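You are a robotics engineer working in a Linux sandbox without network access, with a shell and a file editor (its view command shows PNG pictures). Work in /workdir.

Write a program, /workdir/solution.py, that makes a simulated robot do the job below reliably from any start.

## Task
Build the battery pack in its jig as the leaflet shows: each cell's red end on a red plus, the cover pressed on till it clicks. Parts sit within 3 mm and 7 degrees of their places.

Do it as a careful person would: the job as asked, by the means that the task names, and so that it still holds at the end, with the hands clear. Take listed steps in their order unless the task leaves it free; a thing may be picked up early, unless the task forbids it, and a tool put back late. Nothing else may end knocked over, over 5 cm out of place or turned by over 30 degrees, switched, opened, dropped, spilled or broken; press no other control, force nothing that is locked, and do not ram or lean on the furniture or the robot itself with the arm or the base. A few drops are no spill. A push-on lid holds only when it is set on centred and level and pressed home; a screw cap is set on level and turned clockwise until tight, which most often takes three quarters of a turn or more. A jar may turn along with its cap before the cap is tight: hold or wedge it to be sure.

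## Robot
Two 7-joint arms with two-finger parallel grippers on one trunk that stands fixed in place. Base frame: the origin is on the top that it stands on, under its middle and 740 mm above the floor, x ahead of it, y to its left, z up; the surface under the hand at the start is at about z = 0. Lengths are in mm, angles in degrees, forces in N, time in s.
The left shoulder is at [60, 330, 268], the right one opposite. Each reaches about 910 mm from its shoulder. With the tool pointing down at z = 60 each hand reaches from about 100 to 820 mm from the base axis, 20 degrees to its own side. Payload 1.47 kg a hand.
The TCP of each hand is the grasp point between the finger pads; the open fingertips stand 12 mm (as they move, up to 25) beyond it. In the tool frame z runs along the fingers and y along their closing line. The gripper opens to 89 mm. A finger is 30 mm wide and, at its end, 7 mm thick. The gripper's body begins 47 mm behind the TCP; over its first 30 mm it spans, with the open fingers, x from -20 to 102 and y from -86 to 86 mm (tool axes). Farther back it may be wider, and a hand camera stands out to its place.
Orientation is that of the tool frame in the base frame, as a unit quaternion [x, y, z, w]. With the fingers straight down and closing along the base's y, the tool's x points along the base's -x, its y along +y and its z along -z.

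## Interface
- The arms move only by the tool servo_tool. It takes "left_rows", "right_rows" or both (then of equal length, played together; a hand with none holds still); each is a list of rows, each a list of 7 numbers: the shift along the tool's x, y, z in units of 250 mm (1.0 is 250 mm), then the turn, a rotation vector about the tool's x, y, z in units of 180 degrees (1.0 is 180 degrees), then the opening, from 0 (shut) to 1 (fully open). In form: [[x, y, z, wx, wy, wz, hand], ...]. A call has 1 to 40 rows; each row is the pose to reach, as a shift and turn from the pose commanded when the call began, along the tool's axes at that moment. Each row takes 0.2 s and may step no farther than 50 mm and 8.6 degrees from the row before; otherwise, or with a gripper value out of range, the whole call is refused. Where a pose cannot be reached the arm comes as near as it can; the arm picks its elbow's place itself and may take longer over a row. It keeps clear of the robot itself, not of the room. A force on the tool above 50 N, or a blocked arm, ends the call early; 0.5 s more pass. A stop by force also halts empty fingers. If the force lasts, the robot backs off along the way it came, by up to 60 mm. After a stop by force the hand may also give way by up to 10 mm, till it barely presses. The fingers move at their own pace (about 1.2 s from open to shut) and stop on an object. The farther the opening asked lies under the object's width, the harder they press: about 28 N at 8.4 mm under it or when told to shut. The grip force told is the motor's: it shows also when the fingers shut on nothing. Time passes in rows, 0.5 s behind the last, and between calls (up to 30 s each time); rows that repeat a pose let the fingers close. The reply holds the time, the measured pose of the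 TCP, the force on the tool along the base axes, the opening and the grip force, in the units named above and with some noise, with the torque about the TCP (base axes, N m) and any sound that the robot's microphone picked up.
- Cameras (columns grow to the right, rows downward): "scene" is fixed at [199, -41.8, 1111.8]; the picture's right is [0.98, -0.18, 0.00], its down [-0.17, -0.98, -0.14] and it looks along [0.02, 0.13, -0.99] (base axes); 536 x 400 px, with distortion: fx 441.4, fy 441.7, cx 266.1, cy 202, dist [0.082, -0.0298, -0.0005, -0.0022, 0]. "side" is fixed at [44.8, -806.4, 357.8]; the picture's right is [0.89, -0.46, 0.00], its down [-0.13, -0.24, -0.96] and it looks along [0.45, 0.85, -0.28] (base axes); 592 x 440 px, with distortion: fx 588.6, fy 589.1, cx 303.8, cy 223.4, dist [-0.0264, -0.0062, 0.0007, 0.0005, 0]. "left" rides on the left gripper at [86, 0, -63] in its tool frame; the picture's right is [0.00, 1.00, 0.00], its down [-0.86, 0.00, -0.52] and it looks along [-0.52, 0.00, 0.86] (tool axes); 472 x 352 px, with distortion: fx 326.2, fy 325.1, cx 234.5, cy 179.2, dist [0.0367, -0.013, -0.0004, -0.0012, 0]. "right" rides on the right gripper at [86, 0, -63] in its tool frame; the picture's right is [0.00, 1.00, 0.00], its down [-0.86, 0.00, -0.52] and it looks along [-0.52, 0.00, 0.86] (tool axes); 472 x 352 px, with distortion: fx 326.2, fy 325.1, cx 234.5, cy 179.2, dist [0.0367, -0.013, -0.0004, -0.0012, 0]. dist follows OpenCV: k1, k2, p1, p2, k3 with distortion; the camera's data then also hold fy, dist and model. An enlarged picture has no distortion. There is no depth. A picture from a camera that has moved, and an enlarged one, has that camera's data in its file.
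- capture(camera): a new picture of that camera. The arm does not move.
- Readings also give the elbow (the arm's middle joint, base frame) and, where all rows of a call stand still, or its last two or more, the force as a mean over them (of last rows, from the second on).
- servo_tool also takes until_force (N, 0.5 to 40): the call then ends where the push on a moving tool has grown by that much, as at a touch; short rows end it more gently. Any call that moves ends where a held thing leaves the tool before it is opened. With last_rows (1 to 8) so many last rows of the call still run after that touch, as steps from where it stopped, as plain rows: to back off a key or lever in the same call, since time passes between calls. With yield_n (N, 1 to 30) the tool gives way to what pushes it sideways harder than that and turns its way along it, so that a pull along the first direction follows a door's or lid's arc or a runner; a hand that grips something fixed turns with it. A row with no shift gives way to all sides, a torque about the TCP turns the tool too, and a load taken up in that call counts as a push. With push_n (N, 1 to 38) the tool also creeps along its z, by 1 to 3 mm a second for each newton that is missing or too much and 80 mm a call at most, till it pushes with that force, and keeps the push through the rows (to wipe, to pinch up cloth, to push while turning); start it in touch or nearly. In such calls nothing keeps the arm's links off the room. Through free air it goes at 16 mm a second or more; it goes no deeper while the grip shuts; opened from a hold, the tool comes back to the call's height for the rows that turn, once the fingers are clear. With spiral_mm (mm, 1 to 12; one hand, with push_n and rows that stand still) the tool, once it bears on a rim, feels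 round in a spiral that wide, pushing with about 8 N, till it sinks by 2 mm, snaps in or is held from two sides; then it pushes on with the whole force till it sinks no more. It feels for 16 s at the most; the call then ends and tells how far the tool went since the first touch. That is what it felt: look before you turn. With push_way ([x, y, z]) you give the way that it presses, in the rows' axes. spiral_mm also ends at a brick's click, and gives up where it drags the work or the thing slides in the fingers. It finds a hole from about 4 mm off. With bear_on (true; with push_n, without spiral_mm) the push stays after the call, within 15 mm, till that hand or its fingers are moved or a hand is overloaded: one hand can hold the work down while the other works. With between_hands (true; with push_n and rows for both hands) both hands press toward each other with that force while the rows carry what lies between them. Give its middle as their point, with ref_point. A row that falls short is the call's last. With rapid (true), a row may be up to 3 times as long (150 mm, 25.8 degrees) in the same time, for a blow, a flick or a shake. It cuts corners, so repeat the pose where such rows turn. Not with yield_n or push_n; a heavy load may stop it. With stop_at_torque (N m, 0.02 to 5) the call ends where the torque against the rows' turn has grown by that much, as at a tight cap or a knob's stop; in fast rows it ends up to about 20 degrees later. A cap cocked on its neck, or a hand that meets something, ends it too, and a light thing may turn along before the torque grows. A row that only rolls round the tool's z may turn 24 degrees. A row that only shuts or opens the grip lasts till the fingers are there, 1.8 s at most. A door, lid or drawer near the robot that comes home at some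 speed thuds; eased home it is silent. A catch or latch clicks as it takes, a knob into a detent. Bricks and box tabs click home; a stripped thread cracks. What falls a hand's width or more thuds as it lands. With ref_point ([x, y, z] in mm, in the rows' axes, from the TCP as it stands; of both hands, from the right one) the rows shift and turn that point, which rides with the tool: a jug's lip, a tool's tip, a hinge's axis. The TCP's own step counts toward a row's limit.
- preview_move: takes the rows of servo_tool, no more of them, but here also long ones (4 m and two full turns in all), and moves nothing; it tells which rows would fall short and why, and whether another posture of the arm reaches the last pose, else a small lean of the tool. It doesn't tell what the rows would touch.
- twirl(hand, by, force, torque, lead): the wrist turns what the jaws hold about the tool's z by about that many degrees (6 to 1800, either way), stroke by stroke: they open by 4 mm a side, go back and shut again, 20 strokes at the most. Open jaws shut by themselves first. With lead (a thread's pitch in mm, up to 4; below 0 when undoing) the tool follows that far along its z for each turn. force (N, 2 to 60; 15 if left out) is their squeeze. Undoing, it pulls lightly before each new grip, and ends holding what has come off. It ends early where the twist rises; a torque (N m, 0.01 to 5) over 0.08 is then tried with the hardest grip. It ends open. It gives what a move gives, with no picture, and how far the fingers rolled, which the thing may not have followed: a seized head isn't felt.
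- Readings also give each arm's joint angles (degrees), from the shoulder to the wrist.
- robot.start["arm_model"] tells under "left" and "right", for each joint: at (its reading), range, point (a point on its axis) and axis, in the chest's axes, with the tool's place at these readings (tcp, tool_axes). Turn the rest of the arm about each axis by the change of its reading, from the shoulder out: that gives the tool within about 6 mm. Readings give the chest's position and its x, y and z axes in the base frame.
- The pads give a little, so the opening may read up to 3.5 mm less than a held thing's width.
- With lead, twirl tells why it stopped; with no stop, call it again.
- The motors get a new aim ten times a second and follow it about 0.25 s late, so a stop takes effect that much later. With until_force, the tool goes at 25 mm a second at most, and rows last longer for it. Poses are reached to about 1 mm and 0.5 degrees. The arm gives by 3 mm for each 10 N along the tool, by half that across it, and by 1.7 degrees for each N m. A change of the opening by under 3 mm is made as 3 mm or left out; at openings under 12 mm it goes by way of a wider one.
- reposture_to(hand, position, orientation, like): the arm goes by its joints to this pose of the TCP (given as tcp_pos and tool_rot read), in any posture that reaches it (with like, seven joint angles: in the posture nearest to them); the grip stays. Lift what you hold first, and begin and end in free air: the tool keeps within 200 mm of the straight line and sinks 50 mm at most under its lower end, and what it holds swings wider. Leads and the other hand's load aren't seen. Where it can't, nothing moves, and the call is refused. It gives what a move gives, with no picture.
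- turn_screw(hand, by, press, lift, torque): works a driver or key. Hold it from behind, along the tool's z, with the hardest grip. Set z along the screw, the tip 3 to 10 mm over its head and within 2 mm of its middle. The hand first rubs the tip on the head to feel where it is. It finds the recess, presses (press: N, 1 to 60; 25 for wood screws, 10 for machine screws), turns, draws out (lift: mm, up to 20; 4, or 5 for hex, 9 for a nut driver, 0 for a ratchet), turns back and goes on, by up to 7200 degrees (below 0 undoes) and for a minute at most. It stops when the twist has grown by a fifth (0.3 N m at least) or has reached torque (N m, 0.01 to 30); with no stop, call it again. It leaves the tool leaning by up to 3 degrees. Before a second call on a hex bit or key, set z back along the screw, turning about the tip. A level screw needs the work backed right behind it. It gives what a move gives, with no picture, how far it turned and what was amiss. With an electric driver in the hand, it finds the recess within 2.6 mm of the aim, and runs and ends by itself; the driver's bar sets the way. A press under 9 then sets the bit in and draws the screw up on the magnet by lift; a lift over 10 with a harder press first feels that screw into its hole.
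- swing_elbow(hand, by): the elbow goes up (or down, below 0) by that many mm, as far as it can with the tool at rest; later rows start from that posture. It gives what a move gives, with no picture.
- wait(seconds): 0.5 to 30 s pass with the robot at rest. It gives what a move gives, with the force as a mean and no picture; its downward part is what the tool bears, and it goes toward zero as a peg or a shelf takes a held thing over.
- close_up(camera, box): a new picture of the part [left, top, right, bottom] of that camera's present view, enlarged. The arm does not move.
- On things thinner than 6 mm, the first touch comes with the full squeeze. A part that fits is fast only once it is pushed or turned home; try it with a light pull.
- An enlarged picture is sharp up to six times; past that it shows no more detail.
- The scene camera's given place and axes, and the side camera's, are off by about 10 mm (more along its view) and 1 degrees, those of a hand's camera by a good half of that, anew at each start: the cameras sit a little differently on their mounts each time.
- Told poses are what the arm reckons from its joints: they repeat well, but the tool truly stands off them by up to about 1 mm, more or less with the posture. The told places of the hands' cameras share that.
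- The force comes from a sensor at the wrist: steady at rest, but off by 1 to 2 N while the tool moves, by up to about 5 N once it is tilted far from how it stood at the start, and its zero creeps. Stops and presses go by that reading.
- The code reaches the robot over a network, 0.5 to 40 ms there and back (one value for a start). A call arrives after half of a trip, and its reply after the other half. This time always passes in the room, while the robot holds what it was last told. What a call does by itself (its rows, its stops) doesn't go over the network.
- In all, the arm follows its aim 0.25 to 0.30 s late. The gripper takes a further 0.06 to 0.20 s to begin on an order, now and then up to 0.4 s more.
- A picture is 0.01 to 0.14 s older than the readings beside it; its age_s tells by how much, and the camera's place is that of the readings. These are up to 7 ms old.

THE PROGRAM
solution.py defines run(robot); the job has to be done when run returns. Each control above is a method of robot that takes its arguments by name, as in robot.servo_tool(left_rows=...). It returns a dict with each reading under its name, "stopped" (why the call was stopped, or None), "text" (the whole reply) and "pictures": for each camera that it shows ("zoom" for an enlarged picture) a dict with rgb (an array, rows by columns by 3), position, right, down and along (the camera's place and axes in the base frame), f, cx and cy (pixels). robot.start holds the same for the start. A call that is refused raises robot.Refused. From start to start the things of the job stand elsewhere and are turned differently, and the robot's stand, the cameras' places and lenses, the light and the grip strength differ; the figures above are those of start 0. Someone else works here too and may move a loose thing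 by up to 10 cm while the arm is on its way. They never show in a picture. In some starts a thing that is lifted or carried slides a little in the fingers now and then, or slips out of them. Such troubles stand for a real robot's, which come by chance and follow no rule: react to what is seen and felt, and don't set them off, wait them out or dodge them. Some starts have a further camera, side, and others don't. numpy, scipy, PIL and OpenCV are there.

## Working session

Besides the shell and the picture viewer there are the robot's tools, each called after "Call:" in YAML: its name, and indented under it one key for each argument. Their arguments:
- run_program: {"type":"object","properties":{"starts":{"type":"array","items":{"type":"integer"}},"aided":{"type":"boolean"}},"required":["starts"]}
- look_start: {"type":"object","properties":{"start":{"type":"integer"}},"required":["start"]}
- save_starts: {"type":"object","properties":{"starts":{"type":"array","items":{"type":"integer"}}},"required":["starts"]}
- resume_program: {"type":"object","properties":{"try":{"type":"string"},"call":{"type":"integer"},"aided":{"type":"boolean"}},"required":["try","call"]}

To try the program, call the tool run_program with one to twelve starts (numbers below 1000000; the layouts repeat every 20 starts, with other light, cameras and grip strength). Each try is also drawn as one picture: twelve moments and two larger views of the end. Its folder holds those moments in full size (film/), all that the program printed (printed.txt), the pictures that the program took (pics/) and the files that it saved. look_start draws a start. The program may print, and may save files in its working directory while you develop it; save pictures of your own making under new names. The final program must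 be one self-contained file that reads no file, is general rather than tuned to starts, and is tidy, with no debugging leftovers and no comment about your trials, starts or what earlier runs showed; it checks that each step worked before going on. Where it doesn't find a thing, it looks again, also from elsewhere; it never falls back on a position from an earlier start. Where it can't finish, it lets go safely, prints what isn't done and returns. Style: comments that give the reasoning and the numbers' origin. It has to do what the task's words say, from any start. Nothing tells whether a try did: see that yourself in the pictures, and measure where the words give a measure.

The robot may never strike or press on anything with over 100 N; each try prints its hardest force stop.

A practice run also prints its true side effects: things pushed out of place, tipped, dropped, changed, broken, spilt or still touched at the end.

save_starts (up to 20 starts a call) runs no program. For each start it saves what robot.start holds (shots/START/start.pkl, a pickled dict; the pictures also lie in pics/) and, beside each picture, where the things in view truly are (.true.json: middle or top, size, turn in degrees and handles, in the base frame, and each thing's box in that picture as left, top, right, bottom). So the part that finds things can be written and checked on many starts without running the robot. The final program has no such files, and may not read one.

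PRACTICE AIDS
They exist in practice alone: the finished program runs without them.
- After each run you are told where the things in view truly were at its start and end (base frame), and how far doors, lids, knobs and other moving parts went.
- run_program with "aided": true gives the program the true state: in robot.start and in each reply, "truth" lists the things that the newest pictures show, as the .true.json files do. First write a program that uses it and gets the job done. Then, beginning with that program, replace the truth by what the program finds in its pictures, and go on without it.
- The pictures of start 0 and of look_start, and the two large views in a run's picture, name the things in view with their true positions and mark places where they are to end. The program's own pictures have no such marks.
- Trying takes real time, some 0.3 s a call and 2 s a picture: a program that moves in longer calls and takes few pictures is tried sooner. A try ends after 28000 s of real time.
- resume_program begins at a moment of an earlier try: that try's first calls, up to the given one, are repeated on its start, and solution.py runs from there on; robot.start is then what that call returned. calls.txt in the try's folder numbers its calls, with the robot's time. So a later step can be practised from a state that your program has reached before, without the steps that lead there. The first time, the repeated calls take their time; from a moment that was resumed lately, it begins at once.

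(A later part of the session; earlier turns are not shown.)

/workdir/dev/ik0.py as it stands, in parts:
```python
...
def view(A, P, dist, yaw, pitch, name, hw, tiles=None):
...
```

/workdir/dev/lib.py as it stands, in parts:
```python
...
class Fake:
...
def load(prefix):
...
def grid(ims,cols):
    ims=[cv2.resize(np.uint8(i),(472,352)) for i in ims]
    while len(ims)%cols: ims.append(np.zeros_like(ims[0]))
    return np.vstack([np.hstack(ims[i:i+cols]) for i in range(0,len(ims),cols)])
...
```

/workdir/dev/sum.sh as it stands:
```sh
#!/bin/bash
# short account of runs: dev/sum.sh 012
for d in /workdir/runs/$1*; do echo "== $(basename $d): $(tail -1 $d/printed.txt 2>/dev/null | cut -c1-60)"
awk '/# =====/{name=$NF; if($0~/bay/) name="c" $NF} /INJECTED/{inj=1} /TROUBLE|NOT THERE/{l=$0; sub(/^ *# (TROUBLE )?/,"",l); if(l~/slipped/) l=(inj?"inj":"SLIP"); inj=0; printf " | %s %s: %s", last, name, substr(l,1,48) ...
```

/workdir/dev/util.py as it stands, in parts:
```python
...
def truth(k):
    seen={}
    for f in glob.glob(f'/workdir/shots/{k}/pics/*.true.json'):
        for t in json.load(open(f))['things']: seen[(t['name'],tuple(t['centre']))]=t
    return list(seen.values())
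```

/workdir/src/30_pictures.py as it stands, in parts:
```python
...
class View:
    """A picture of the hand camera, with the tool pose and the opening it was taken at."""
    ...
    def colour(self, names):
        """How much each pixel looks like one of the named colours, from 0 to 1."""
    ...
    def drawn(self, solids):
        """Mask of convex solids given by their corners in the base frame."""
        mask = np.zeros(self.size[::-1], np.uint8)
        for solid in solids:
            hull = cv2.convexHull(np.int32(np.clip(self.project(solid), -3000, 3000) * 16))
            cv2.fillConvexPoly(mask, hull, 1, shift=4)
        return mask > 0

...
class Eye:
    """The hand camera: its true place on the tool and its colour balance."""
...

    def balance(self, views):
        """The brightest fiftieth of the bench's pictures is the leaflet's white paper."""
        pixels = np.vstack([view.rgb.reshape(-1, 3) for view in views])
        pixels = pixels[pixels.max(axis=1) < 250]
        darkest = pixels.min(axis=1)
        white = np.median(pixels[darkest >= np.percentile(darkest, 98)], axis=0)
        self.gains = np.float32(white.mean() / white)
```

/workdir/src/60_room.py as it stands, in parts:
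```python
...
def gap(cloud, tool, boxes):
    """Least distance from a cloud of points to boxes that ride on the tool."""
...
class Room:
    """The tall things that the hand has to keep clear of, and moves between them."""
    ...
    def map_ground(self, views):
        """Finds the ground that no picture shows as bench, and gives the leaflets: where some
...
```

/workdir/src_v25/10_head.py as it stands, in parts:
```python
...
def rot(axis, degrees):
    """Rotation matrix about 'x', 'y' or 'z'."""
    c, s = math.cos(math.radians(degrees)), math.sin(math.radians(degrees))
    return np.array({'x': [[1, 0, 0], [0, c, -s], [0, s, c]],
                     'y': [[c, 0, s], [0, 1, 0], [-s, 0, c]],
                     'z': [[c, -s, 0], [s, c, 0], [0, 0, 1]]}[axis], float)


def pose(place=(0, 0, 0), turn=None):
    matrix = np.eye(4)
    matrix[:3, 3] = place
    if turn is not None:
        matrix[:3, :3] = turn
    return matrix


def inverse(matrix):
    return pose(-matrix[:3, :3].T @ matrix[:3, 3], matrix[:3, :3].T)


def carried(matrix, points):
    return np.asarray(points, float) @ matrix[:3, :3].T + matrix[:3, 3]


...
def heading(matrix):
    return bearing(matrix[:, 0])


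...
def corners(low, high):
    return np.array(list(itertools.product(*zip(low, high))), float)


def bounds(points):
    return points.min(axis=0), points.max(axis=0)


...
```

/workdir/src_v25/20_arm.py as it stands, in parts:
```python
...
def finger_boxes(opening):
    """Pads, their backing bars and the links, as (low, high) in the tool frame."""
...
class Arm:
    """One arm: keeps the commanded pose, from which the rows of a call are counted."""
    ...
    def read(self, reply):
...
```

```bash
cd /workdir && cat > dev/ovlib.py <<'EOF'
exec(open('/workdir/dev/lib.py').read())
from util import truth
def ov(n):
    d=pickle.load(open(f'/workdir/dev/ov/{n}.pkl','rb')); r=Fake(d['start']); arm=Arm(r,'right'); eye=Eye(r,arm); views=[]
    for p,tool,w in d['pics']:
        arm.tool,arm.opening=tool,w; views.append(View(p,eye))
    eye.mount=d['mount']; eye.balance(views)
    return arm,eye,views,Room(arm,[arm.kinematics.shoulder,np.array([60,330,268.])]),d['shell']
STARTS=sorted((int(os.path.basename(f)[:-4]) for f in glob.glob('/workdir/dev/ov/*.pkl')),key=lambda n:(n%20,n))
def leaf(n):
    t=[t for t in truth(n%20) if 'leaflet' in t['name']][0]
    return pose((*t['centre'][:2],0),rot('z',t['yaw']+90)),t['size']
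EOF
cat > dev/t52.py <<'EOF'
exec(open('/workdir/dev/ovlib.py').read())
for n in STARTS:
    arm,eye,views,room,shell=ov(n); L,size=leaf(n)
    face=carried(L,[(-size[1]/2+.364*z,y,z) for y in(-size[0]/2+10,size[0]/2-10) for z in (10,240)])
    raw=np.vstack([v.rgb.reshape(-1,3) for v in views]).astype(float); med=np.median(raw,axis=0)
    P=[];B=[]
    for v in views:
        m=v.drawn([face])&~v.drawn([carried(v.tool,corners(*b)) for b in finger_boxes(v.opening)]) if (carried(inverse(v.camera),face)[:,2]>30).all() else np.zeros(v.rgb.shape[:2],bool)
        rgb=cv2.GaussianBlur(v.rgb.astype(np.float32),(0,0),.7); b=np.median(rgb[v.colour('bench')>.8],axis=0); B.append(b)
        if m.sum()>3000:
            p=rgb[m]; s=p.sum(1); p=np.median(p[s>np.percentile(s,55)],axis=0); P.append((m.sum(),p,b,np.median(v.colour('white')[m][s>np.percentile(s,55)])))
    _,p,b,wh=max(P,key=lambda e:e[0]); sh=lambda c:np.round(c/c.sum(),3)
    W=room.map_ground(views); own=[np.round(bounds(carried(inverse(L),w)))[:,:2].ravel().astype(int).tolist() for w in W if gap(w,L,[((-100,-210,0),(100,210,200))])<1]
    np.set_printoptions(precision=3)
    print(f'{n:4d} L{n%20:<2d} gains',eye.gains,'paper',sh(p*eye.gains),'bench',sh(b*eye.gains),'bench/paper',sh(b/p),f'light {p.sum()/b.sum():.2f} white {wh:.2f}',len(W),own)
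EOF
python3 dev/t52.py
```

```text
   0 L0  gains [0.891 1.022 1.113] paper [0.337 0.333 0.33 ] bench [0.285 0.329 0.386] bench/paper [0.282 0.329 0.389] light 2.29 white 1.00 2 [[-95, -210, 100, 215]]
  20 L0  gains [0.965 0.999 1.039] paper [0.334 0.333 0.332] bench [0.277 0.33  0.393] bench/paper [0.275 0.33  0.394] light 1.81 white 1.00 2 [[-94, -210, 101, 215]]
 100 L0  gains [0.95  0.979 1.08 ] paper [0.337 0.334 0.329] bench [0.284 0.332 0.384] bench/paper [0.28  0.331 0.389] light 2.14 white 1.00 2 [[-102, -216, 108, 220]]
 120 L0  gains [0.967 1.    1.035] paper [0.336 0.333 0.331] bench [0.284 0.33  0.387] bench/paper [0.281 0.33  0.39 ] light 2.10 white 1.00 2 [[-97, -210, 98, 215]]
 400 L0  gains [0.934 1.01  1.065] paper [0.335 0.333 0.332] bench [0.277 0.329 0.395] bench/paper [0.275 0.329 0.396] light 2.02 white 1.00 2 [[-97, -210, 98, 210]]
   1 L1  gains [0.972 0.989 1.041] paper [0.335 0.332 0.333] bench [0.279 0.328 0.393] bench/paper [0.277 0.329 0.394] light 2.03 white 1.00 2 [[-96, -208, 107, 216]]
  21 L1  gains [0.967 0.98  1.057] paper [0.335 0.333 0.332] bench [0.286 0.326 0.387] bench/paper [0.285 0.327 0.388] light 2.44 white 1.00 1 [[-96, -213, 99, 213]]
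 101 L1  gains [0.979 1.    1.022] paper [0.335 0.334 0.332] bench [0.283 0.327 0.389] bench/paper [0.282 0.327 0.391] light 2.29 white 1.00 2 [[-96, -208, 99, 213]]
 121 L1  gains [0.946 0.98  1.084] paper [0.337 0.334 0.329] bench [0.289 0.328 0.382] bench/paper [0.286 0.328 0.386] light 2.38 white 1.00 2 [[-96, -213, 99, 213]]
 321 L1  gains [1.003 0.993 1.003] paper [0.335 0.333 0.332] bench [0.281 0.327 0.392] bench/paper [0.279 0.327 0.394] light 2.33 white 1.00 2 [[-96, -208, 99, 213]]
 401 L1  gains [0.989 1.008 1.003] paper [0.335 0.333 0.331] bench [0.278 0.329 0.394] bench/paper [0.276 0.328 0.396] light 2.02 white 1.00 1 [[-96, -208, 107, 216]]
 441 L1  gains [0.882 1.008 1.144] paper [0.338 0.334 0.328] bench [0.286 0.33  0.383] bench/paper [0.282 0.329 0.389] light 2.07 white 1.00 1 [[-96, -208, 107, 216]]
  22 L2  gains [0.924 1.028 1.058] paper [0.326 0.341 0.334] bench [0.284 0.332 0.384] bench/paper [0.291 0.325 0.384] light 2.97 white 1.00 1 [[-97, -212, 98, 211]]
 102 L2  gains [0.948 0.992 1.067] paper [0.336 0.334 0.33 ] bench [0.281 0.33  0.389] bench/paper [0.278 0.33  0.392] light 2.01 white 1.00 1 [[-96, -212, 99, 211]]
 402 L2  gains [0.965 0.993 1.045] paper [0.334 0.333 0.332] bench [0.276 0.33  0.394] bench/paper [0.275 0.33  0.395] light 2.03 white 1.00 1 [[-95, -207, 100, 211]]
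   3 L3  gains [0.969 0.992 1.042] paper [0.336 0.333 0.332] bench [0.283 0.328 0.389] bench/paper [0.281 0.329 0.391] light 2.27 white 1.00 1 [[-97, -211, 98, 216]]
 103 L3  gains [0.986 0.991 1.024] paper [0.335 0.333 0.332] bench [0.279 0.328 0.393] bench/paper [0.278 0.328 0.394] light 2.08 white 1.00 1 [[-96, -211, 99, 212]]
 203 L3  gains [0.9   1.011 1.112] paper [0.334 0.334 0.332] bench [0.279 0.33  0.39 ] bench/paper [0.278 0.33  0.392] light 1.92 white 1.00 1 [[-95, -211, 100, 212]]
 303 L3  gains [0.976 1.008 1.017] paper [0.336 0.332 0.332] bench [0.282 0.328 0.39 ] bench/paper [0.28  0.328 0.392] light 2.14 white 1.00 1 [[-97, -211, 98, 212]]
  24 L4  gains [0.991 0.991 1.019] paper [0.335 0.333 0.332] bench [0.277 0.33  0.393] bench/paper [0.275 0.33  0.395] light 1.90 white 1.00 1 [[-94, -212, 101, 210]]
 104 L4  gains [0.985 0.985 1.032] paper [0.335 0.333 0.332] bench [0.282 0.329 0.389] bench/paper [0.28  0.329 0.391] light 2.15 white 1.00 1 [[-101, -213, 101, 218]]
 404 L4  gains [0.93  0.993 1.09 ] paper [0.335 0.333 0.332] bench [0.289 0.326 0.385] bench/paper [0.287 0.327 0.386] light 2.41 white 1.00 1 [[-96, -212, 99, 214]]
   5 L5  gains [1.003 0.994 1.003] paper [0.333 0.333 0.334] bench [0.275 0.33  0.395] bench/paper [0.275 0.331 0.394] light 1.81 white 1.00 2 [[-98, -148, 109, 204]]
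  25 L5  gains [1.032 0.974 0.996] paper [0.334 0.334 0.332] bench [0.279 0.328 0.393] bench/paper [0.279 0.327 0.394] light 2.32 white 1.00 2 [[-98, -208, 97, 215]]
 105 L5  gains [0.928 1.003 1.081] paper [0.334 0.334 0.333] bench [0.279 0.332 0.389] bench/paper [0.279 0.331 0.39 ] light 1.89 white 1.00 2 [[-98, -211, 104, 210]]
 305 L5  gains [0.975 1.011 1.015] paper [0.335 0.333 0.331] bench [0.281 0.33  0.39 ] bench/paper [0.279 0.33  0.392] light 2.06 white 1.00 2 [[-96, -213, 99, 211]]
   6 L6  gains [0.969 0.981 1.054] paper [0.334 0.333 0.333] bench [0.284 0.327 0.389] bench/paper [0.283 0.327 0.389] light 2.32 white 1.00 2 [[-97, -211, 98, 211]]
 106 L6  gains [0.98  0.985 1.037] paper [0.335 0.333 0.332] bench [0.277 0.329 0.393] bench/paper [0.276 0.329 0.395] light 2.03 white 1.00 1 [[-99, -214, 104, 211]]
 406 L6  gains [1.    0.985 1.015] paper [0.335 0.333 0.332] bench [0.275 0.331 0.394] bench/paper [0.274 0.331 0.396] light 2.02 white 1.00 2 [[-95, -211, 100, 211]]
  27 L7  gains [0.924 0.988 1.104] paper [0.328 0.334 0.338] bench [0.287 0.328 0.385] bench/paper [0.292 0.328 0.38 ] light 2.27 white 1.00 2 [[-100, -210, 102, 212]]
 107 L7  gains [1.016 0.986 0.999] paper [0.334 0.332 0.333] bench [0.277 0.328 0.395] bench/paper [0.276 0.329 0.394] light 2.10 white 1.00 1 [[-94, -210, 101, 212]]
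 427 L7  gains [0.975 1.    1.026] paper [0.343 0.334 0.323] bench [0.301 0.326 0.373] bench/paper [0.292 0.324 0.384] light 2.67 white 1.00 1 [[-97, -214, 98, 208]]
   8 L8  gains [0.974 0.988 1.041] paper [0.337 0.333 0.33 ] bench [0.295 0.324 0.38 ] bench/paper [0.292 0.324 0.384] light 2.67 white 1.00 2 [[-101, -217, 102, 209]]
 108 L8  gains [0.92  0.991 1.106] paper [0.337 0.332 0.332] bench [0.289 0.326 0.385] bench/paper [0.286 0.327 0.387] light 2.40 white 1.00 2 [[-96, -209, 99, 210]]
   9 L9  gains [0.954 1.    1.05 ] paper [0.336 0.333 0.331] bench [0.289 0.326 0.385] bench/paper [0.287 0.326 0.387] light 2.37 white 1.00 2 [[-96, -213, 99, 210]]
 109 L9  gains [0.974 1.011 1.016] paper [0.335 0.333 0.332] bench [0.279 0.328 0.393] bench/paper [0.277 0.328 0.394] light 2.03 white 1.00 1 [[-96, -213, 99, 210]]
 209 L9  gains [0.897 1.017 1.108] paper [0.333 0.334 0.333] bench [0.281 0.33  0.39 ] bench/paper [0.281 0.329 0.39 ] light 1.86 white 1.00 1 [[-94, -213, 101, 209]]
 329 L9  gains [0.971 0.98  1.054] paper [0.335 0.334 0.331] bench [0.279 0.331 0.39 ] bench/paper [0.277 0.33  0.392] light 2.05 white 1.00 1 [[-95, -213, 100, 210]]
  30 L10 gains [0.922 1.006 1.085] paper [0.335 0.333 0.331] bench [0.284 0.329 0.387] bench/paper [0.282 0.329 0.389] light 2.11 white 1.00 1 [[-96, -213, 99, 211]]
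 110 L10 gains [0.941 0.99  1.079] paper [0.334 0.334 0.332] bench [0.286 0.329 0.385] bench/paper [0.285 0.328 0.387] light 2.21 white 1.00 2 [[-96, -213, 99, 211]]
 130 L10 gains [0.965 0.993 1.045] paper [0.334 0.333 0.332] bench [0.276 0.33  0.394] bench/paper [0.275 0.33  0.395] light 1.89 white 1.00 2 [[-96, -213, 99, 211]]
 410 L10 gains [0.997 0.988 1.015] paper [0.336 0.334 0.33 ] bench [0.29 0.33 0.38] bench/paper [0.287 0.329 0.384] light 2.55 white 1.00 2 [[-96, -208, 99, 216]]
  11 L11 gains [0.952 1.    1.053] paper [0.333 0.334 0.333] bench [0.278 0.33  0.392] bench/paper [0.278 0.33  0.392] light 1.71 white 1.00 2 [[-96, -209, 99, 211]]
 111 L11 gains [1.    0.989 1.011] paper [0.336 0.333 0.331] bench [0.281 0.33  0.389] bench/paper [0.278 0.33  0.391] light 2.08 white 1.00 2 [[-95, -214, 100, 210]]
 311 L11 gains [0.978 0.991 1.032] paper [0.337 0.334 0.329] bench [0.293 0.329 0.378] bench/paper [0.29  0.328 0.383] light 2.49 white 1.00 2 [[-96, -209, 99, 215]]
  12 L12 gains [0.939 0.979 1.096] paper [0.334 0.333 0.332] bench [0.285 0.329 0.386] bench/paper [0.284 0.328 0.387] light 2.25 white 1.00 1 [[-97, -209, 98, 216]]
 112 L12 gains [0.956 0.997 1.051] paper [0.334 0.334 0.333] bench [0.289 0.327 0.383] bench/paper [0.289 0.327 0.384] light 2.51 white 1.00 2 [[-99, -218, 104, 216]]
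 412 L12 gains [0.997 0.988 1.016] paper [0.335 0.334 0.332] bench [0.284 0.33  0.387] bench/paper [0.282 0.329 0.389] light 2.47 white 1.00 2 [[-94, -210, 101, 216]]
 432 L12 gains [0.919 1.041 1.051] paper [0.316 0.346 0.338] bench [0.267 0.339 0.394] bench/paper [0.283 0.327 0.39 ] light 2.38 white 0.34 1 []
  13 L13 gains [0.994 0.998 1.008] paper [0.336 0.333 0.331] bench [0.284 0.328 0.388] bench/paper [0.281 0.328 0.391] light 2.29 white 1.00 2 [[-97, -210, 98, 216]]
 113 L13 gains [0.933 0.988 1.092] paper [0.335 0.333 0.332] bench [0.283 0.329 0.388] bench/paper [0.282 0.329 0.389] light 2.12 white 1.00 2 [[-93, -210, 102, 216]]
 413 L13 gains [0.94  0.999 1.07 ] paper [0.336 0.333 0.331] bench [0.283 0.329 0.388] bench/paper [0.281 0.329 0.391] light 2.19 white 1.00 2 [[-95, -210, 100, 211]]
  14 L14 gains [0.945 0.998 1.063] paper [0.335 0.332 0.332] bench [0.278 0.329 0.393] bench/paper [0.276 0.33  0.394] light 1.98 white 1.00 2 [[-99, -213, 103, 209]]
 114 L14 gains [0.958 0.994 1.052] paper [0.334 0.334 0.333] bench [0.281 0.33  0.389] bench/paper [0.281 0.329 0.39 ] light 2.17 white 1.00 3 [[-96, -211, 99, 210]]
 414 L14 gains [0.932 1.009 1.068] paper [0.327 0.338 0.335] bench [0.282 0.332 0.386] bench/paper [0.287 0.328 0.385] light 2.10 white 1.00 3 [[-97, -211, 98, 210]]
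 434 L14 gains [0.987 0.979 1.035] paper [0.34  0.333 0.327] bench [0.295 0.329 0.376] bench/paper [0.288 0.329 0.383] light 2.34 white 1.00 2 [[-98, -214, 104, 213]]
 115 L15 gains [0.997 1.001 1.001] paper [0.336 0.334 0.331] bench [0.28 0.33 0.39] bench/paper [0.278 0.329 0.393] light 2.00 white 1.00 2 [[-96, -206, 99, 217]]
 415 L15 gains [0.971 1.002 1.03 ] paper [0.335 0.333 0.332] bench [0.277 0.33  0.393] bench/paper [0.276 0.33  0.394] light 1.89 white 1.00 1 [[-94, -212, 101, 212]]
 435 L15 gains [0.954 1.009 1.041] paper [0.335 0.333 0.332] bench [0.276 0.33  0.394] bench/paper [0.275 0.33  0.395] light 1.81 white 1.00 1 [[-95, -211, 100, 213]]
  16 L16 gains [0.971 1.011 1.02 ] paper [0.331 0.335 0.333] bench [0.285 0.329 0.386] bench/paper [0.287 0.327 0.386] light 2.34 white 1.00 2 [[-96, -213, 99, 210]]
  36 L16 gains [0.966 1.    1.036] paper [0.334 0.333 0.332] bench [0.278 0.331 0.392] bench/paper [0.277 0.33  0.393] light 2.04 white 1.00 2 [[-97, -208, 98, 214]]
 116 L16 gains [0.962 0.983 1.061] paper [0.335 0.333 0.333] bench [0.284 0.328 0.388] bench/paper [0.283 0.329 0.388] light 2.40 white 1.00 2 [[-102, -208, 100, 218]]
  17 L17 gains [0.959 0.98  1.068] paper [0.335 0.334 0.331] bench [0.292 0.328 0.381] bench/paper [0.29  0.327 0.383] light 2.71 white 1.00 1 [[-98, -213, 97, 211]]
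 117 L17 gains [1.035 0.986 0.981] paper [0.334 0.333 0.333] bench [0.277 0.329 0.394] bench/paper [0.276 0.329 0.394] light 2.05 white 1.00 2 [[-97, -213, 98, 210]]
 317 L17 gains [1.006 0.997 0.997] paper [0.335 0.332 0.332] bench [0.283 0.327 0.39 ] bench/paper [0.281 0.328 0.391] light 2.29 white 1.00 2 [[-97, -213, 98, 210]]
  18 L18 gains [1.003 0.994 1.003] paper [0.336 0.333 0.331] bench [0.282 0.327 0.391] bench/paper [0.28  0.327 0.393] light 2.32 white 1.00 3 [[-96, -209, 99, 212]]
 118 L18 gains [1.003 0.99  1.007] paper [0.332 0.335 0.333] bench [0.285 0.328 0.387] bench/paper [0.286 0.327 0.387] light 2.64 white 1.00 2 [[-96, -209, 99, 212]]
 418 L18 gains [0.976 0.991 1.034] paper [0.337 0.332 0.33 ] bench [0.286 0.326 0.388] bench/paper [0.282 0.326 0.391] light 2.48 white 1.00 3 [[-96, -209, 99, 212]]
 438 L18 gains [0.994 1.007 0.999] paper [0.335 0.333 0.333] bench [0.282 0.327 0.391] bench/paper [0.281 0.328 0.392] light 2.25 white 1.00 2 [[-95, -214, 100, 212]]
  19 L19 gains [0.941 0.977 1.094] paper [0.335 0.333 0.332] bench [0.281 0.33  0.389] bench/paper [0.28  0.331 0.39 ] light 1.99 white 1.00 2 [[-97, -215, 106, 212]]
  39 L19 gains [0.969 0.978 1.058] paper [0.336 0.333 0.332] bench [0.28 0.33 0.39] bench/paper [0.278 0.33  0.392] light 2.24 white 1.00 2 [[-96, -212, 99, 213]]
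 119 L19 gains [0.975 0.98  1.049] paper [0.335 0.333 0.332] bench [0.288 0.328 0.384] bench/paper [0.286 0.328 0.386] light 2.50 white 1.00 2 [[-102, -214, 101, 217]]
```

```bash
cd /workdir && python3 - <<'EOF'
import re
s=open('src/30_pictures.py').read()
old=s[s.index("    def balance(self, views):"):]
new='''    def balance(self, views):
        """The bench fills most of these pictures, and its colour gives the cast to about .01.  Of all that is
        much brighter, what comes nearest to that cast is the leaflet's white paper, and not a pale floor."""
        pixels = np.vstack([cv2.blur(view.rgb, (5, 5)).reshape(-1, 3) for view in views]) + 1.0
        totals = pixels.sum(axis=1)
        shares = pixels / totals[:, None]
        cast = np.median(shares, axis=0) / (.285, .33, .385)
        bright = shares[(totals > 1.5 * np.median(totals)) & (pixels.max(axis=1) < 250)]
        order = np.argsort(abs(bright - cast / cast.sum()).sum(axis=1))
        white = np.median(bright[order[:20000]], axis=0)      # less than the paper fills in one picture
        self.gains = np.float32(white.mean() / white)
'''
open('src/30_pictures.py','w').write(s.replace(old,new))
EOF
python3 dev/t52.py | awk '{print}' | cut -c1-200
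```

```text
   0 L0  gains [0.881 1.026 1.125] paper [0.333 0.334 0.333] bench [0.282 0.329 0.389] bench/paper [0.282 0.329 0.389] light 2.29 white 1.00 2 [[-95, -210, 100, 215]]
  20 L0  gains [0.971 0.996 1.036] paper [0.336 0.332 0.331] bench [0.278 0.329 0.392] bench/paper [0.275 0.33  0.394] light 1.81 white 1.00 2 [[-94, -210, 101, 215]]
 100 L0  gains [0.938 0.979 1.097] paper [0.333 0.333 0.334] bench [0.28  0.331 0.39 ] bench/paper [0.28  0.331 0.389] light 2.14 white 1.00 2 [[-102, -216, 108, 220]]
 120 L0  gains [0.96  1.    1.043] paper [0.334 0.333 0.333] bench [0.282 0.329 0.389] bench/paper [0.281 0.329 0.389] light 2.11 white 1.00 2 [[-97, -210, 98, 215]]
 400 L0  gains [0.934 1.01  1.065] paper [0.335 0.333 0.332] bench [0.276 0.329 0.395] bench/paper [0.275 0.329 0.396] light 2.02 white 1.00 2 [[-97, -210, 98, 210]]
   1 L1  gains [0.972 0.992 1.039] paper [0.335 0.333 0.332] bench [0.279 0.329 0.392] bench/paper [0.277 0.329 0.394] light 2.03 white 1.00 2 [[-96, -208, 107, 216]]
  21 L1  gains [0.957 0.985 1.064] paper [0.331 0.334 0.335] bench [0.283 0.328 0.389] bench/paper [0.285 0.327 0.388] light 2.44 white 1.00 1 [[-96, -213, 99, 213]]
 101 L1  gains [0.977 1.    1.024] paper [0.334 0.334 0.332] bench [0.283 0.327 0.39 ] bench/paper [0.282 0.327 0.391] light 2.29 white 1.00 2 [[-96, -208, 99, 213]]
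 121 L1  gains [0.93  0.981 1.104] paper [0.331 0.334 0.335] bench [0.284 0.328 0.388] bench/paper [0.286 0.328 0.386] light 2.38 white 1.00 2 [[-96, -213, 99, 213]]
 321 L1  gains [1.003 0.993 1.004] paper [0.335 0.333 0.332] bench [0.281 0.327 0.392] bench/paper [0.279 0.327 0.394] light 2.33 white 1.00 2 [[-96, -208, 99, 213]]
 401 L1  gains [0.989 1.007 1.004] paper [0.335 0.333 0.332] bench [0.278 0.328 0.394] bench/paper [0.276 0.328 0.396] light 2.02 white 1.00 1 [[-96, -208, 107, 216]]
 441 L1  gains [0.874 1.007 1.16 ] paper [0.334 0.333 0.332] bench [0.283 0.329 0.388] bench/paper [0.282 0.329 0.389] light 2.07 white 1.00 1 [[-96, -208, 107, 216]]
  22 L2  gains [0.937 1.008 1.063] paper [0.331 0.334 0.335] bench [0.289 0.325 0.386] bench/paper [0.291 0.325 0.384] light 2.97 white 1.00 1 [[-97, -212, 98, 211]]
 102 L2  gains [0.946 0.992 1.069] paper [0.336 0.334 0.331] bench [0.28  0.33  0.389] bench/paper [0.278 0.33  0.392] light 2.01 white 1.00 1 [[-96, -212, 99, 211]]
 402 L2  gains [0.968 0.992 1.043] paper [0.336 0.333 0.332] bench [0.278 0.329 0.393] bench/paper [0.275 0.33  0.395] light 2.03 white 1.00 1 [[-95, -212, 100, 211]]
   3 L3  gains [0.967 0.993 1.043] paper [0.335 0.333 0.332] bench [0.282 0.329 0.389] bench/paper [0.281 0.329 0.391] light 2.27 white 1.00 1 [[-97, -211, 98, 216]]
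 103 L3  gains [0.988 0.99  1.023] paper [0.335 0.333 0.332] bench [0.279 0.328 0.392] bench/paper [0.278 0.328 0.394] light 2.08 white 1.00 1 [[-96, -211, 99, 212]]
 203 L3  gains [0.902 1.008 1.111] paper [0.335 0.333 0.332] bench [0.28 0.33 0.39] bench/paper [0.278 0.33  0.392] light 1.92 white 1.00 1 [[-95, -211, 100, 212]]
 303 L3  gains [0.974 1.009 1.018] paper [0.335 0.333 0.332] bench [0.281 0.328 0.39 ] bench/paper [0.28  0.328 0.392] light 2.14 white 1.00 1 [[-97, -211, 98, 212]]
  24 L4  gains [0.992 0.989 1.019] paper [0.336 0.332 0.332] bench [0.277 0.33  0.394] bench/paper [0.275 0.33  0.395] light 1.90 white 1.00 1 [[-94, -212, 101, 210]]
 104 L4  gains [0.982 0.986 1.034] paper [0.334 0.333 0.332] bench [0.281 0.329 0.39 ] bench/paper [0.28  0.329 0.391] light 2.15 white 1.00 1 [[-101, -213, 101, 218]]
 404 L4  gains [0.919 0.998 1.099] paper [0.331 0.334 0.335] bench [0.285 0.327 0.388] bench/paper [0.287 0.327 0.386] light 2.41 white 1.00 1 [[-96, -212, 99, 214]]
   5 L5  gains [1.005 0.996 1.   ] paper [0.334 0.333 0.333] bench [0.276 0.331 0.394] bench/paper [0.275 0.331 0.394] light 1.81 white 1.00 2 [[-98, -148, 109, 204]]
  25 L5  gains [1.034 0.973 0.995] paper [0.334 0.333 0.332] bench [0.28  0.327 0.393] bench/paper [0.279 0.327 0.394] light 2.32 white 1.00 2 [[-98, -208, 97, 215]]
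 105 L5  gains [0.927 1.001 1.083] paper [0.333 0.333 0.333] bench [0.279 0.331 0.39 ] bench/paper [0.279 0.331 0.39 ] light 1.89 white 1.00 2 [[-98, -211, 104, 210]]
 305 L5  gains [0.976 1.009 1.016] paper [0.336 0.333 0.332] bench [0.281 0.329 0.39 ] bench/paper [0.279 0.33  0.392] light 2.06 white 1.00 2 [[-96, -213, 99, 211]]
   6 L6  gains [0.97  0.982 1.051] paper [0.335 0.333 0.332] bench [0.284 0.328 0.388] bench/paper [0.283 0.327 0.389] light 2.32 white 1.00 2 [[-97, -211, 98, 211]]
 106 L6  gains [0.981 0.985 1.037] paper [0.335 0.333 0.332] bench [0.277 0.329 0.393] bench/paper [0.276 0.329 0.395] light 2.03 white 1.00 1 [[-99, -214, 104, 211]]
 406 L6  gains [1.005 0.985 1.01 ] paper [0.336 0.333 0.331] bench [0.277 0.331 0.393] bench/paper [0.274 0.331 0.396] light 2.02 white 1.00 2 [[-95, -211, 100, 211]]
  27 L7  gains [0.919 0.99  1.109] paper [0.326 0.334 0.339] bench [0.286 0.328 0.386] bench/paper [0.292 0.328 0.38 ] light 2.27 white 1.00 2 [[-100, -210, 102, 212]]
 107 L7  gains [1.017 0.988 0.995] paper [0.335 0.333 0.332] bench [0.278 0.329 0.393] bench/paper [0.276 0.329 0.394] light 2.10 white 1.00 1 [[-94, -210, 101, 212]]
 427 L7  gains [0.94  1.002 1.066] paper [0.33  0.335 0.335] bench [0.29  0.326 0.385] bench/paper [0.293 0.324 0.383] light 2.75 white 1.00 1 [[-97, -214, 98, 208]]
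   8 L8  gains [0.957 0.992 1.056] paper [0.331 0.335 0.335] bench [0.29  0.325 0.385] bench/paper [0.292 0.324 0.384] light 2.68 white 1.00 2 [[-101, -217, 102, 209]]
 108 L8  gains [0.908 0.998 1.115] paper [0.332 0.334 0.334] bench [0.285 0.328 0.387] bench/paper [0.286 0.327 0.387] light 2.40 white 1.00 2 [[-96, -209, 99, 210]]
   9 L9  gains [0.941 1.005 1.061] paper [0.331 0.335 0.335] bench [0.284 0.327 0.389] bench/paper [0.287 0.326 0.387] light 2.37 white 1.00 2 [[-96, -213, 99, 210]]
 109 L9  gains [0.975 1.011 1.015] paper [0.335 0.333 0.332] bench [0.279 0.328 0.393] bench/paper [0.277 0.328 0.394] light 2.03 white 1.00 1 [[-96, -213, 99, 210]]
 209 L9  gains [0.897 1.016 1.111] paper [0.333 0.333 0.334] bench [0.28  0.329 0.39 ] bench/paper [0.281 0.329 0.39 ] light 1.86 white 1.00 1 [[-94, -213, 101, 209]]
 329 L9  gains [0.973 0.977 1.054] paper [0.336 0.333 0.331] bench [0.28  0.33  0.391] bench/paper [0.277 0.33  0.392] light 2.05 white 1.00 1 [[-95, -213, 100, 210]]
  30 L10 gains [0.917 1.008 1.089] paper [0.333 0.334 0.333] bench [0.282 0.33  0.388] bench/paper [0.282 0.329 0.389] light 2.11 white 1.00 1 [[-96, -213, 99, 211]]
 110 L10 gains [0.932 0.991 1.089] paper [0.331 0.334 0.335] bench [0.283 0.329 0.388] bench/paper [0.285 0.328 0.387] light 2.22 white 1.00 2 [[-96, -213, 99, 211]]
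 130 L10 gains [0.967 0.992 1.044] paper [0.335 0.333 0.332] bench [0.277 0.33  0.394] bench/paper [0.275 0.33  0.395] light 1.89 white 1.00 2 [[-96, -213, 99, 211]]
 410 L10 gains [0.981 0.985 1.035] paper [0.331 0.333 0.336] bench [0.285 0.328 0.387] bench/paper [0.287 0.329 0.384] light 2.56 white 1.00 2 [[-96, -208, 99, 216]]
  11 L11 gains [0.957 0.995 1.052] paper [0.335 0.333 0.332] bench [0.28  0.329 0.391] bench/paper [0.278 0.33  0.392] light 1.71 white 1.00 2 [[-96, -209, 99, 211]]
 111 L11 gains [1.    0.988 1.012] paper [0.336 0.333 0.331] bench [0.281 0.33  0.389] bench/paper [0.278 0.33  0.391] light 2.08 white 1.00 2 [[-95, -214, 100, 210]]
 311 L11 gains [0.961 0.99  1.053] paper [0.331 0.334 0.335] bench [0.288 0.328 0.385] bench/paper [0.29  0.328 0.383] light 2.50 white 1.00 2 [[-96, -209, 99, 211]]
  12 L12 gains [0.933 0.98  1.102] paper [0.332 0.334 0.334] bench [0.283 0.329 0.388] bench/paper [0.285 0.329 0.387] light 2.25 white 1.00 1 [[-97, -209, 98, 216]]
 112 L12 gains [0.95  0.997 1.059] paper [0.331 0.334 0.335] bench [0.287 0.327 0.386] bench/paper [0.289 0.327 0.384] light 2.52 white 1.00 2 [[-99, -213, 104, 216]]
 412 L12 gains [0.991 0.987 1.022] paper [0.333 0.333 0.334] bench [0.282 0.329 0.389] bench/paper [0.282 0.329 0.389] light 2.47 white 1.00 2 [[-94, -210, 101, 216]]
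 432 L12 gains [0.966 1.002 1.035] paper [0.333 0.334 0.333] bench [0.282 0.328 0.39 ] bench/paper [0.283 0.328 0.39 ] light 2.39 white 1.00 1 [[-100, -210, 102, 219]]
  13 L13 gains [0.991 0.998 1.011] paper [0.335 0.333 0.332] bench [0.283 0.328 0.389] bench/paper [0.281 0.328 0.391] light 2.29 white 1.00 2 [[-97, -210, 98, 216]]
 113 L13 gains [0.931 0.989 1.093] paper [0.334 0.333 0.333] bench [0.283 0.329 0.388] bench/paper [0.282 0.329 0.389] light 2.12 white 1.00 2 [[-93, -210, 102, 216]]
 413 L13 gains [0.938 0.997 1.074] paper [0.335 0.333 0.332] bench [0.283 0.329 0.389] bench/paper [0.281 0.329 0.39 ] light 2.19 white 1.00 2 [[-95, -210, 100, 211]]
  14 L14 gains [0.948 0.999 1.06 ] paper [0.336 0.332 0.331] bench [0.279 0.329 0.392] bench/paper [0.276 0.33  0.394] light 1.98 white 1.00 2 [[-99, -213, 103, 209]]
 114 L14 gains [0.96  0.992 1.053] paper [0.334 0.333 0.333] bench [0.282 0.329 0.389] bench/paper [0.281 0.329 0.39 ] light 2.17 white 1.00 3 [[-96, -211, 99, 210]]
 414 L14 gains [0.947 0.997 1.063] paper [0.332 0.334 0.334] bench [0.286 0.328 0.385] bench/paper [0.287 0.328 0.385] light 2.10 white 1.00 3 [[-97, -211, 98, 210]]
 434 L14 gains [0.96  0.979 1.067] paper [0.33  0.333 0.337] bench [0.285 0.328 0.386] bench/paper [0.288 0.329 0.383] light 2.35 white 1.00 2 [[-98, -214, 104, 213]]
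 115 L15 gains [0.998 1.    1.002] paper [0.336 0.333 0.331] bench [0.28 0.33 0.39] bench/paper [0.278 0.329 0.393] light 2.00 white 1.00 2 [[-96, -206, 99, 217]]
 415 L15 gains [0.973 1.    1.028] paper [0.336 0.333 0.332] bench [0.278 0.33  0.393] bench/paper [0.276 0.33  0.394] light 1.89 white 1.00 1 [[-94, -212, 101, 212]]
 435 L15 gains [0.954 1.009 1.04 ] paper [0.335 0.333 0.332] bench [0.276 0.33  0.394] bench/paper [0.275 0.33  0.395] light 1.81 white 1.00 1 [[-95, -211, 100, 213]]
  16 L16 gains [0.97  1.007 1.025] paper [0.331 0.334 0.335] bench [0.284 0.328 0.388] bench/paper [0.287 0.327 0.386] light 2.34 white 1.00 2 [[-96, -213, 99, 210]]
  36 L16 gains [0.968 0.998 1.036] paper [0.335 0.333 0.332] bench [0.278 0.33  0.392] bench/paper [0.277 0.33  0.393] light 2.04 white 1.00 2 [[-97, -208, 98, 214]]
 116 L16 gains [0.952 0.987 1.067] paper [0.331 0.334 0.334] bench [0.281 0.329 0.39 ] bench/paper [0.283 0.329 0.388] light 2.40 white 1.00 2 [[-102, -208, 100, 218]]
  17 L17 gains [0.952 0.976 1.081] paper [0.332 0.333 0.335] bench [0.289 0.326 0.385] bench/paper [0.29  0.327 0.383] light 2.71 white 1.00 1 [[-98, -213, 97, 211]]
 117 L17 gains [1.039 0.986 0.977] paper [0.336 0.333 0.331] bench [0.278 0.329 0.392] bench/paper [0.276 0.329 0.394] light 2.05 white 1.00 2 [[-97, -213, 98, 210]]
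 317 L17 gains [1.005 0.998 0.997] paper [0.335 0.333 0.332] bench [0.283 0.327 0.39 ] bench/paper [0.281 0.328 0.391] light 2.29 white 1.00 2 [[-97, -213, 98, 210]]
  18 L18 gains [1.002 0.995 1.003] paper [0.335 0.333 0.331] bench [0.282 0.327 0.39 ] bench/paper [0.28  0.327 0.393] light 2.32 white 1.00 3 [[-96, -209, 99, 212]]
 118 L18 gains [1.    0.986 1.014] paper [0.332 0.333 0.335] bench [0.284 0.327 0.389] bench/paper [0.286 0.327 0.387] light 2.64 white 1.00 2 [[-96, -209, 99, 212]]
 418 L18 gains [0.97  0.994 1.039] paper [0.335 0.333 0.332] bench [0.284 0.326 0.39 ] bench/paper [0.282 0.326 0.391] light 2.48 white 1.00 3 [[-96, -209, 99, 212]]
 438 L18 gains [0.994 1.008 0.998] paper [0.335 0.333 0.333] bench [0.282 0.327 0.391] bench/paper [0.281 0.328 0.392] light 2.25 white 1.00 2 [[-95, -214, 100, 212]]
  19 L19 gains [0.941 0.977 1.094] paper [0.335 0.333 0.332] bench [0.281 0.33  0.389] bench/paper [0.28  0.331 0.39 ] light 1.99 white 1.00 2 [[-97, -215, 106, 212]]
  39 L19 gains [0.968 0.978 1.059] paper [0.335 0.333 0.332] bench [0.28 0.33 0.39] bench/paper [0.278 0.33  0.392] light 2.24 white 1.00 2 [[-96, -212, 99, 213]]
 119 L19 gains [0.961 0.983 1.061] paper [0.33  0.334 0.336] bench [0.283 0.329 0.388] bench/paper [0.286 0.328 0.386] light 2.50 white 1.00 2 [[-102, -214, 101, 217]]
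```

```bash
cd /workdir && cat > dev/t53.py <<'EOF'
exec(open('/workdir/dev/ovlib.py').read())
n=int(sys.argv[1]); arm,eye,views,room,shell=ov(n); L,size=leaf(n); print(L[:2,3],heading(L))
cap={}
cc=cv2.connectedComponents
def spy(m): cap['m']=m; return cc(m)
cv2.connectedComponents=spy
W=room.map_ground(views)
ims=[v.rgb for v in views[:5]]+[np.rot90(np.dstack([cap['m']*255]*3),2)]+[np.dstack([v.colour('white'),v.colour('white'),v.colour('bench')])*255 for v in views[:5]]
g=grid(ims,6); cv2.imwrite('/workdir/pics/m.png',cv2.resize(g,None,fx=.65,fy=.65)[...,::-1]); print([v.tool[:3,3].round() for v in views])
EOF
python3 dev/t53.py 5
```

```text
[552. 141.] 11.0
[array([270., 150., 380.]), array([300.,   0., 380.]), array([ 270., -110.,  380.]), array([ 330., -350.,  380.]), array([ 270., -350.,  380.])]
```

View /workdir/pics/m.png

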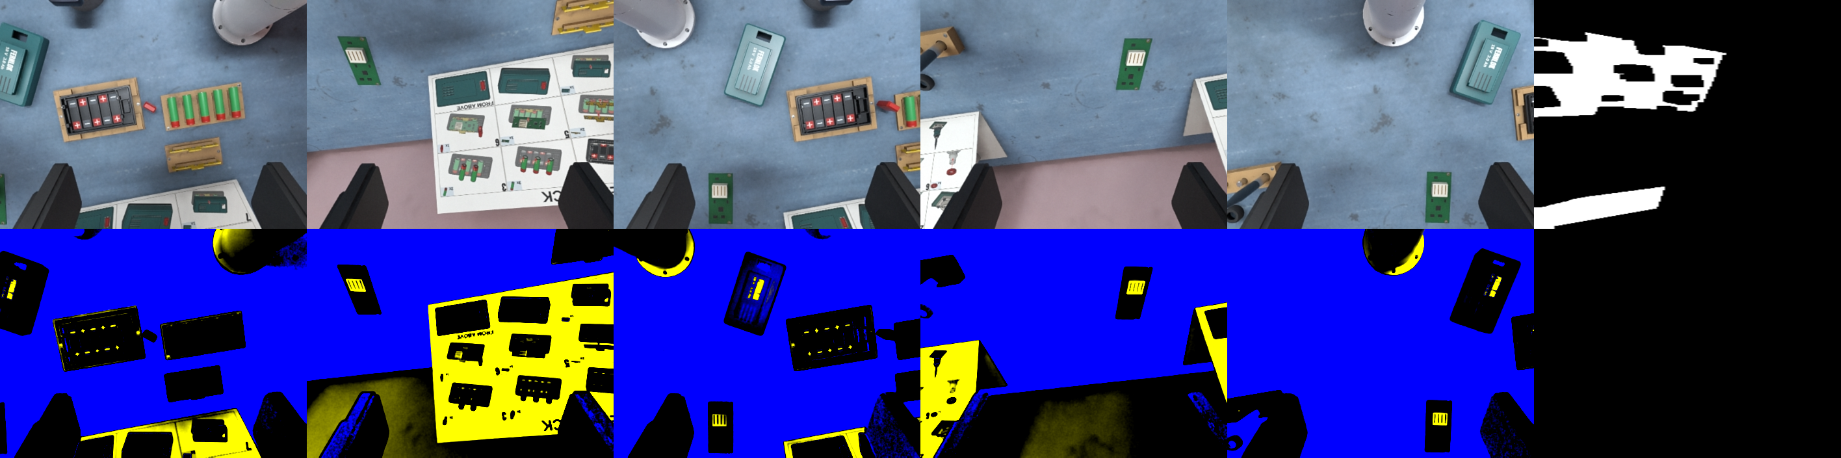

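```bash
cd /workdir && sed -i 's/foot = covered\[depths\[yaw\] < depths\[yaw\].min() + 12\] @ rot(.z., yaw)/foot = covered[depths[yaw] < depths[yaw].min() + 25] @ rot('"'z'"', yaw)/' src/60_room.py && grep -n "foot = " src/60_room.py && cat > dev/t54.py <<'EOF'
exec(open('/workdir/dev/ovlib.py').read())
R=[]
for n in STARTS:
    arm,eye,views,room,shell=ov(n); L,size=leaf(n)
    W=room.map_ground(views); own=[w for w in W if gap(w,L,[((-100,-210,0),(100,210,200))])<1]
    if len(own)!=1: print(n,'own',len(own)); continue
    b=np.array(bounds(carried(inverse(L),own[0])))[:,:2].ravel(); R.append(b)
    others=[np.round(bounds(w))[:,:2].ravel().astype(int).tolist() for w in W if w is not own[0]]
    print(n,b.round().astype(int).tolist(),others)
R=np.array(R); print(R.min(0),R.max(0))
EOF
python3 dev/t54.py
```

```text
57:            foot = covered[depths[yaw] < depths[yaw].min() + 25] @ rot('z', yaw)
0 [-95, -211, 100, 225] [[588, -769, 814, -530]]
20 [-94, -211, 101, 220] [[583, -753, 803, -533]]
100 [-102, -216, 108, 220] [[585, -753, 808, -530]]
120 [-97, -211, 98, 225] [[587, -763, 812, -530]]
400 [-97, -211, 98, 220] [[583, -774, 813, -526]]
1 [-96, -208, 107, 216] [[710, 319, 928, 502]]
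21 [-96, -213, 99, 223] []
101 [-96, -208, 99, 218] [[667, 352, 873, 474]]
121 [-96, -213, 99, 218] [[660, 346, 872, 490]]
321 [-96, -212, 99, 213] [[661, 342, 876, 495]]
401 [-96, -213, 107, 216] []
441 [-96, -208, 107, 221] []
22 [-97, -213, 98, 214] []
102 [-96, -213, 99, 219] []
402 [-95, -212, 100, 215] []
3 [-97, -212, 98, 216] [[637, -778, 839, -687]]
103 [-96, -213, 99, 216] [[638, -775, 843, -665]]
203 [-95, -213, 100, 216] []
303 [-97, -212, 98, 216] [[718, 414, 915, 486]]
24 [-94, -214, 101, 210] []
104 [-101, -214, 101, 222] [[643, -780, 848, -673]]
404 [-96, -214, 99, 214] []
5 [-101, -216, 109, 211] [[578, -773, 791, -587]]
25 [-98, -211, 97, 218] [[585, -749, 799, -580]]
105 [-99, -214, 104, 217] [[583, -753, 796, -583]]
305 [-96, -214, 99, 217] [[584, -764, 803, -577]]
6 [-97, -213, 98, 215] [[639, -773, 840, -686], [705, 341, 921, 502]]
106 [-99, -215, 104, 214] []
406 [-95, -213, 100, 211] [[639, -783, 835, -710]]
27 [-100, -212, 102, 214] [[692, 291, 922, 509]]
107 [-94, -212, 101, 212] []
427 [-97, -216, 98, 215] []
8 [-101, -218, 102, 213] [[630, -773, 841, -630]]
108 [-96, -211, 99, 217] [[635, -778, 847, -630]]
9 [-96, -214, 99, 213] [[638, -775, 842, -673], [706, 321, 927, 521]]
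109 [-96, -213, 99, 213] [[639, -773, 840, -686]]
209 [-94, -214, 101, 212] [[634, -775, 838, -673]]
329 [-95, -213, 100, 213] []
30 [-96, -213, 99, 214] [[633, -778, 834, -687]]
110 [-96, -215, 99, 214] [[637, -788, 839, -692]]
130 [-96, -213, 99, 215] [[638, -783, 840, -687]]
410 [-96, -210, 99, 216] [[638, -773, 840, -681]]
11 [-96, -211, 99, 214] [[642, -783, 850, -642]]
111 [-95, -214, 100, 214] [[634, -779, 847, -626]]
311 [-96, -211, 99, 214] [[631, -784, 844, -625]]
12 [-97, -210, 98, 220] []
112 [-99, -218, 104, 216] [[633, -780, 838, -673]]
412 [-94, -210, 101, 216] [[634, -779, 839, -674]]
432 [-100, -210, 102, 224] []
13 [-97, -210, 98, 221] [[643, -773, 844, -687], [701, 336, 918, 511]]
113 [-93, -210, 102, 217] [[722, 373, 932, 513]]
413 [-95, -210, 100, 217] [[709, 346, 934, 530]]
14 [-99, -216, 103, 209] [[630, -768, 836, -636]]
114 [-96, -213, 99, 213] [[638, -764, 850, -623], [712, 355, 930, 519]]
414 [-97, -212, 98, 213] [[638, -793, 851, -630], [723, 373, 926, 491]]
434 [-98, -216, 104, 213] [[632, -774, 843, -630]]
115 [-96, -208, 99, 217] [[639, -784, 843, -680]]
415 [-94, -213, 101, 215] []
435 [-95, -213, 100, 216] [[643, -778, 846, -685]]
16 [-96, -213, 99, 214] [[528, -729, 740, -575]]
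36 [-97, -209, 98, 218] [[531, -724, 744, -572]]
116 [-102, -210, 100, 222] [[537, -754, 754, -577]]
17 [-98, -215, 97, 213] [[633, -774, 835, -680]]
117 [-97, -213, 98, 213] [[738, 384, 936, 496]]
317 [-97, -214, 98, 213] [[635, -779, 839, -679], [708, 337, 922, 503]]
18 [-96, -209, 99, 212] [[633, -789, 840, -673], [708, 261, 934, 502]]
118 [-96, -209, 99, 212] [[633, -768, 834, -681], [708, 241, 941, 505]]
418 [-96, -209, 99, 212] [[638, -778, 839, -687], [702, 245, 938, 501]]
438 [-95, -214, 100, 212] [[710, 250, 948, 504]]
19 [-97, -216, 106, 215] [[583, -764, 808, -530]]
39 [-96, -212, 99, 217] [[584, -769, 810, -525]]
119 [-102, -216, 101, 220] [[584, -769, 814, -522]]
[-102.38 -217.71   96.74  209.18] [ -93.25 -207.57  108.9   224.66]
```

```bash
cd /workdir && cat dev/build.sh; cat dev/s.sh; dev/build.sh && wc -l solution.py && grep -n "INJECT\|DROP" solution.py | head
```

```text
#!/bin/bash
# dev/build.sh ["{'strip':2}"] [extra.py]
cd /workdir && (cat src/*.py; echo; echo "_PLAN = ${1:-dict()}"; cat dev/harness.py $2) > solution.py && python3 -m py_compile solution.py && wc -l solution.py
#!/bin/bash
/workdir/dev/sum.sh $1 | sed -E 's/NOT THERE[^|(]*/NT /g; s/the (contact |circuit |release )?(cell|strip|board|button|cover) //g; s/The pack is built.*/OK/; s/the fingers did not close on[^|(]*/NOCLOSE /g; s/had to be dragged[^|(]*/dragged /g' | cut -c1-${W:-700}
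1847 solution.py
1847 solution.py
1780:        print('   # INJECTED', file=s.f); return r
```

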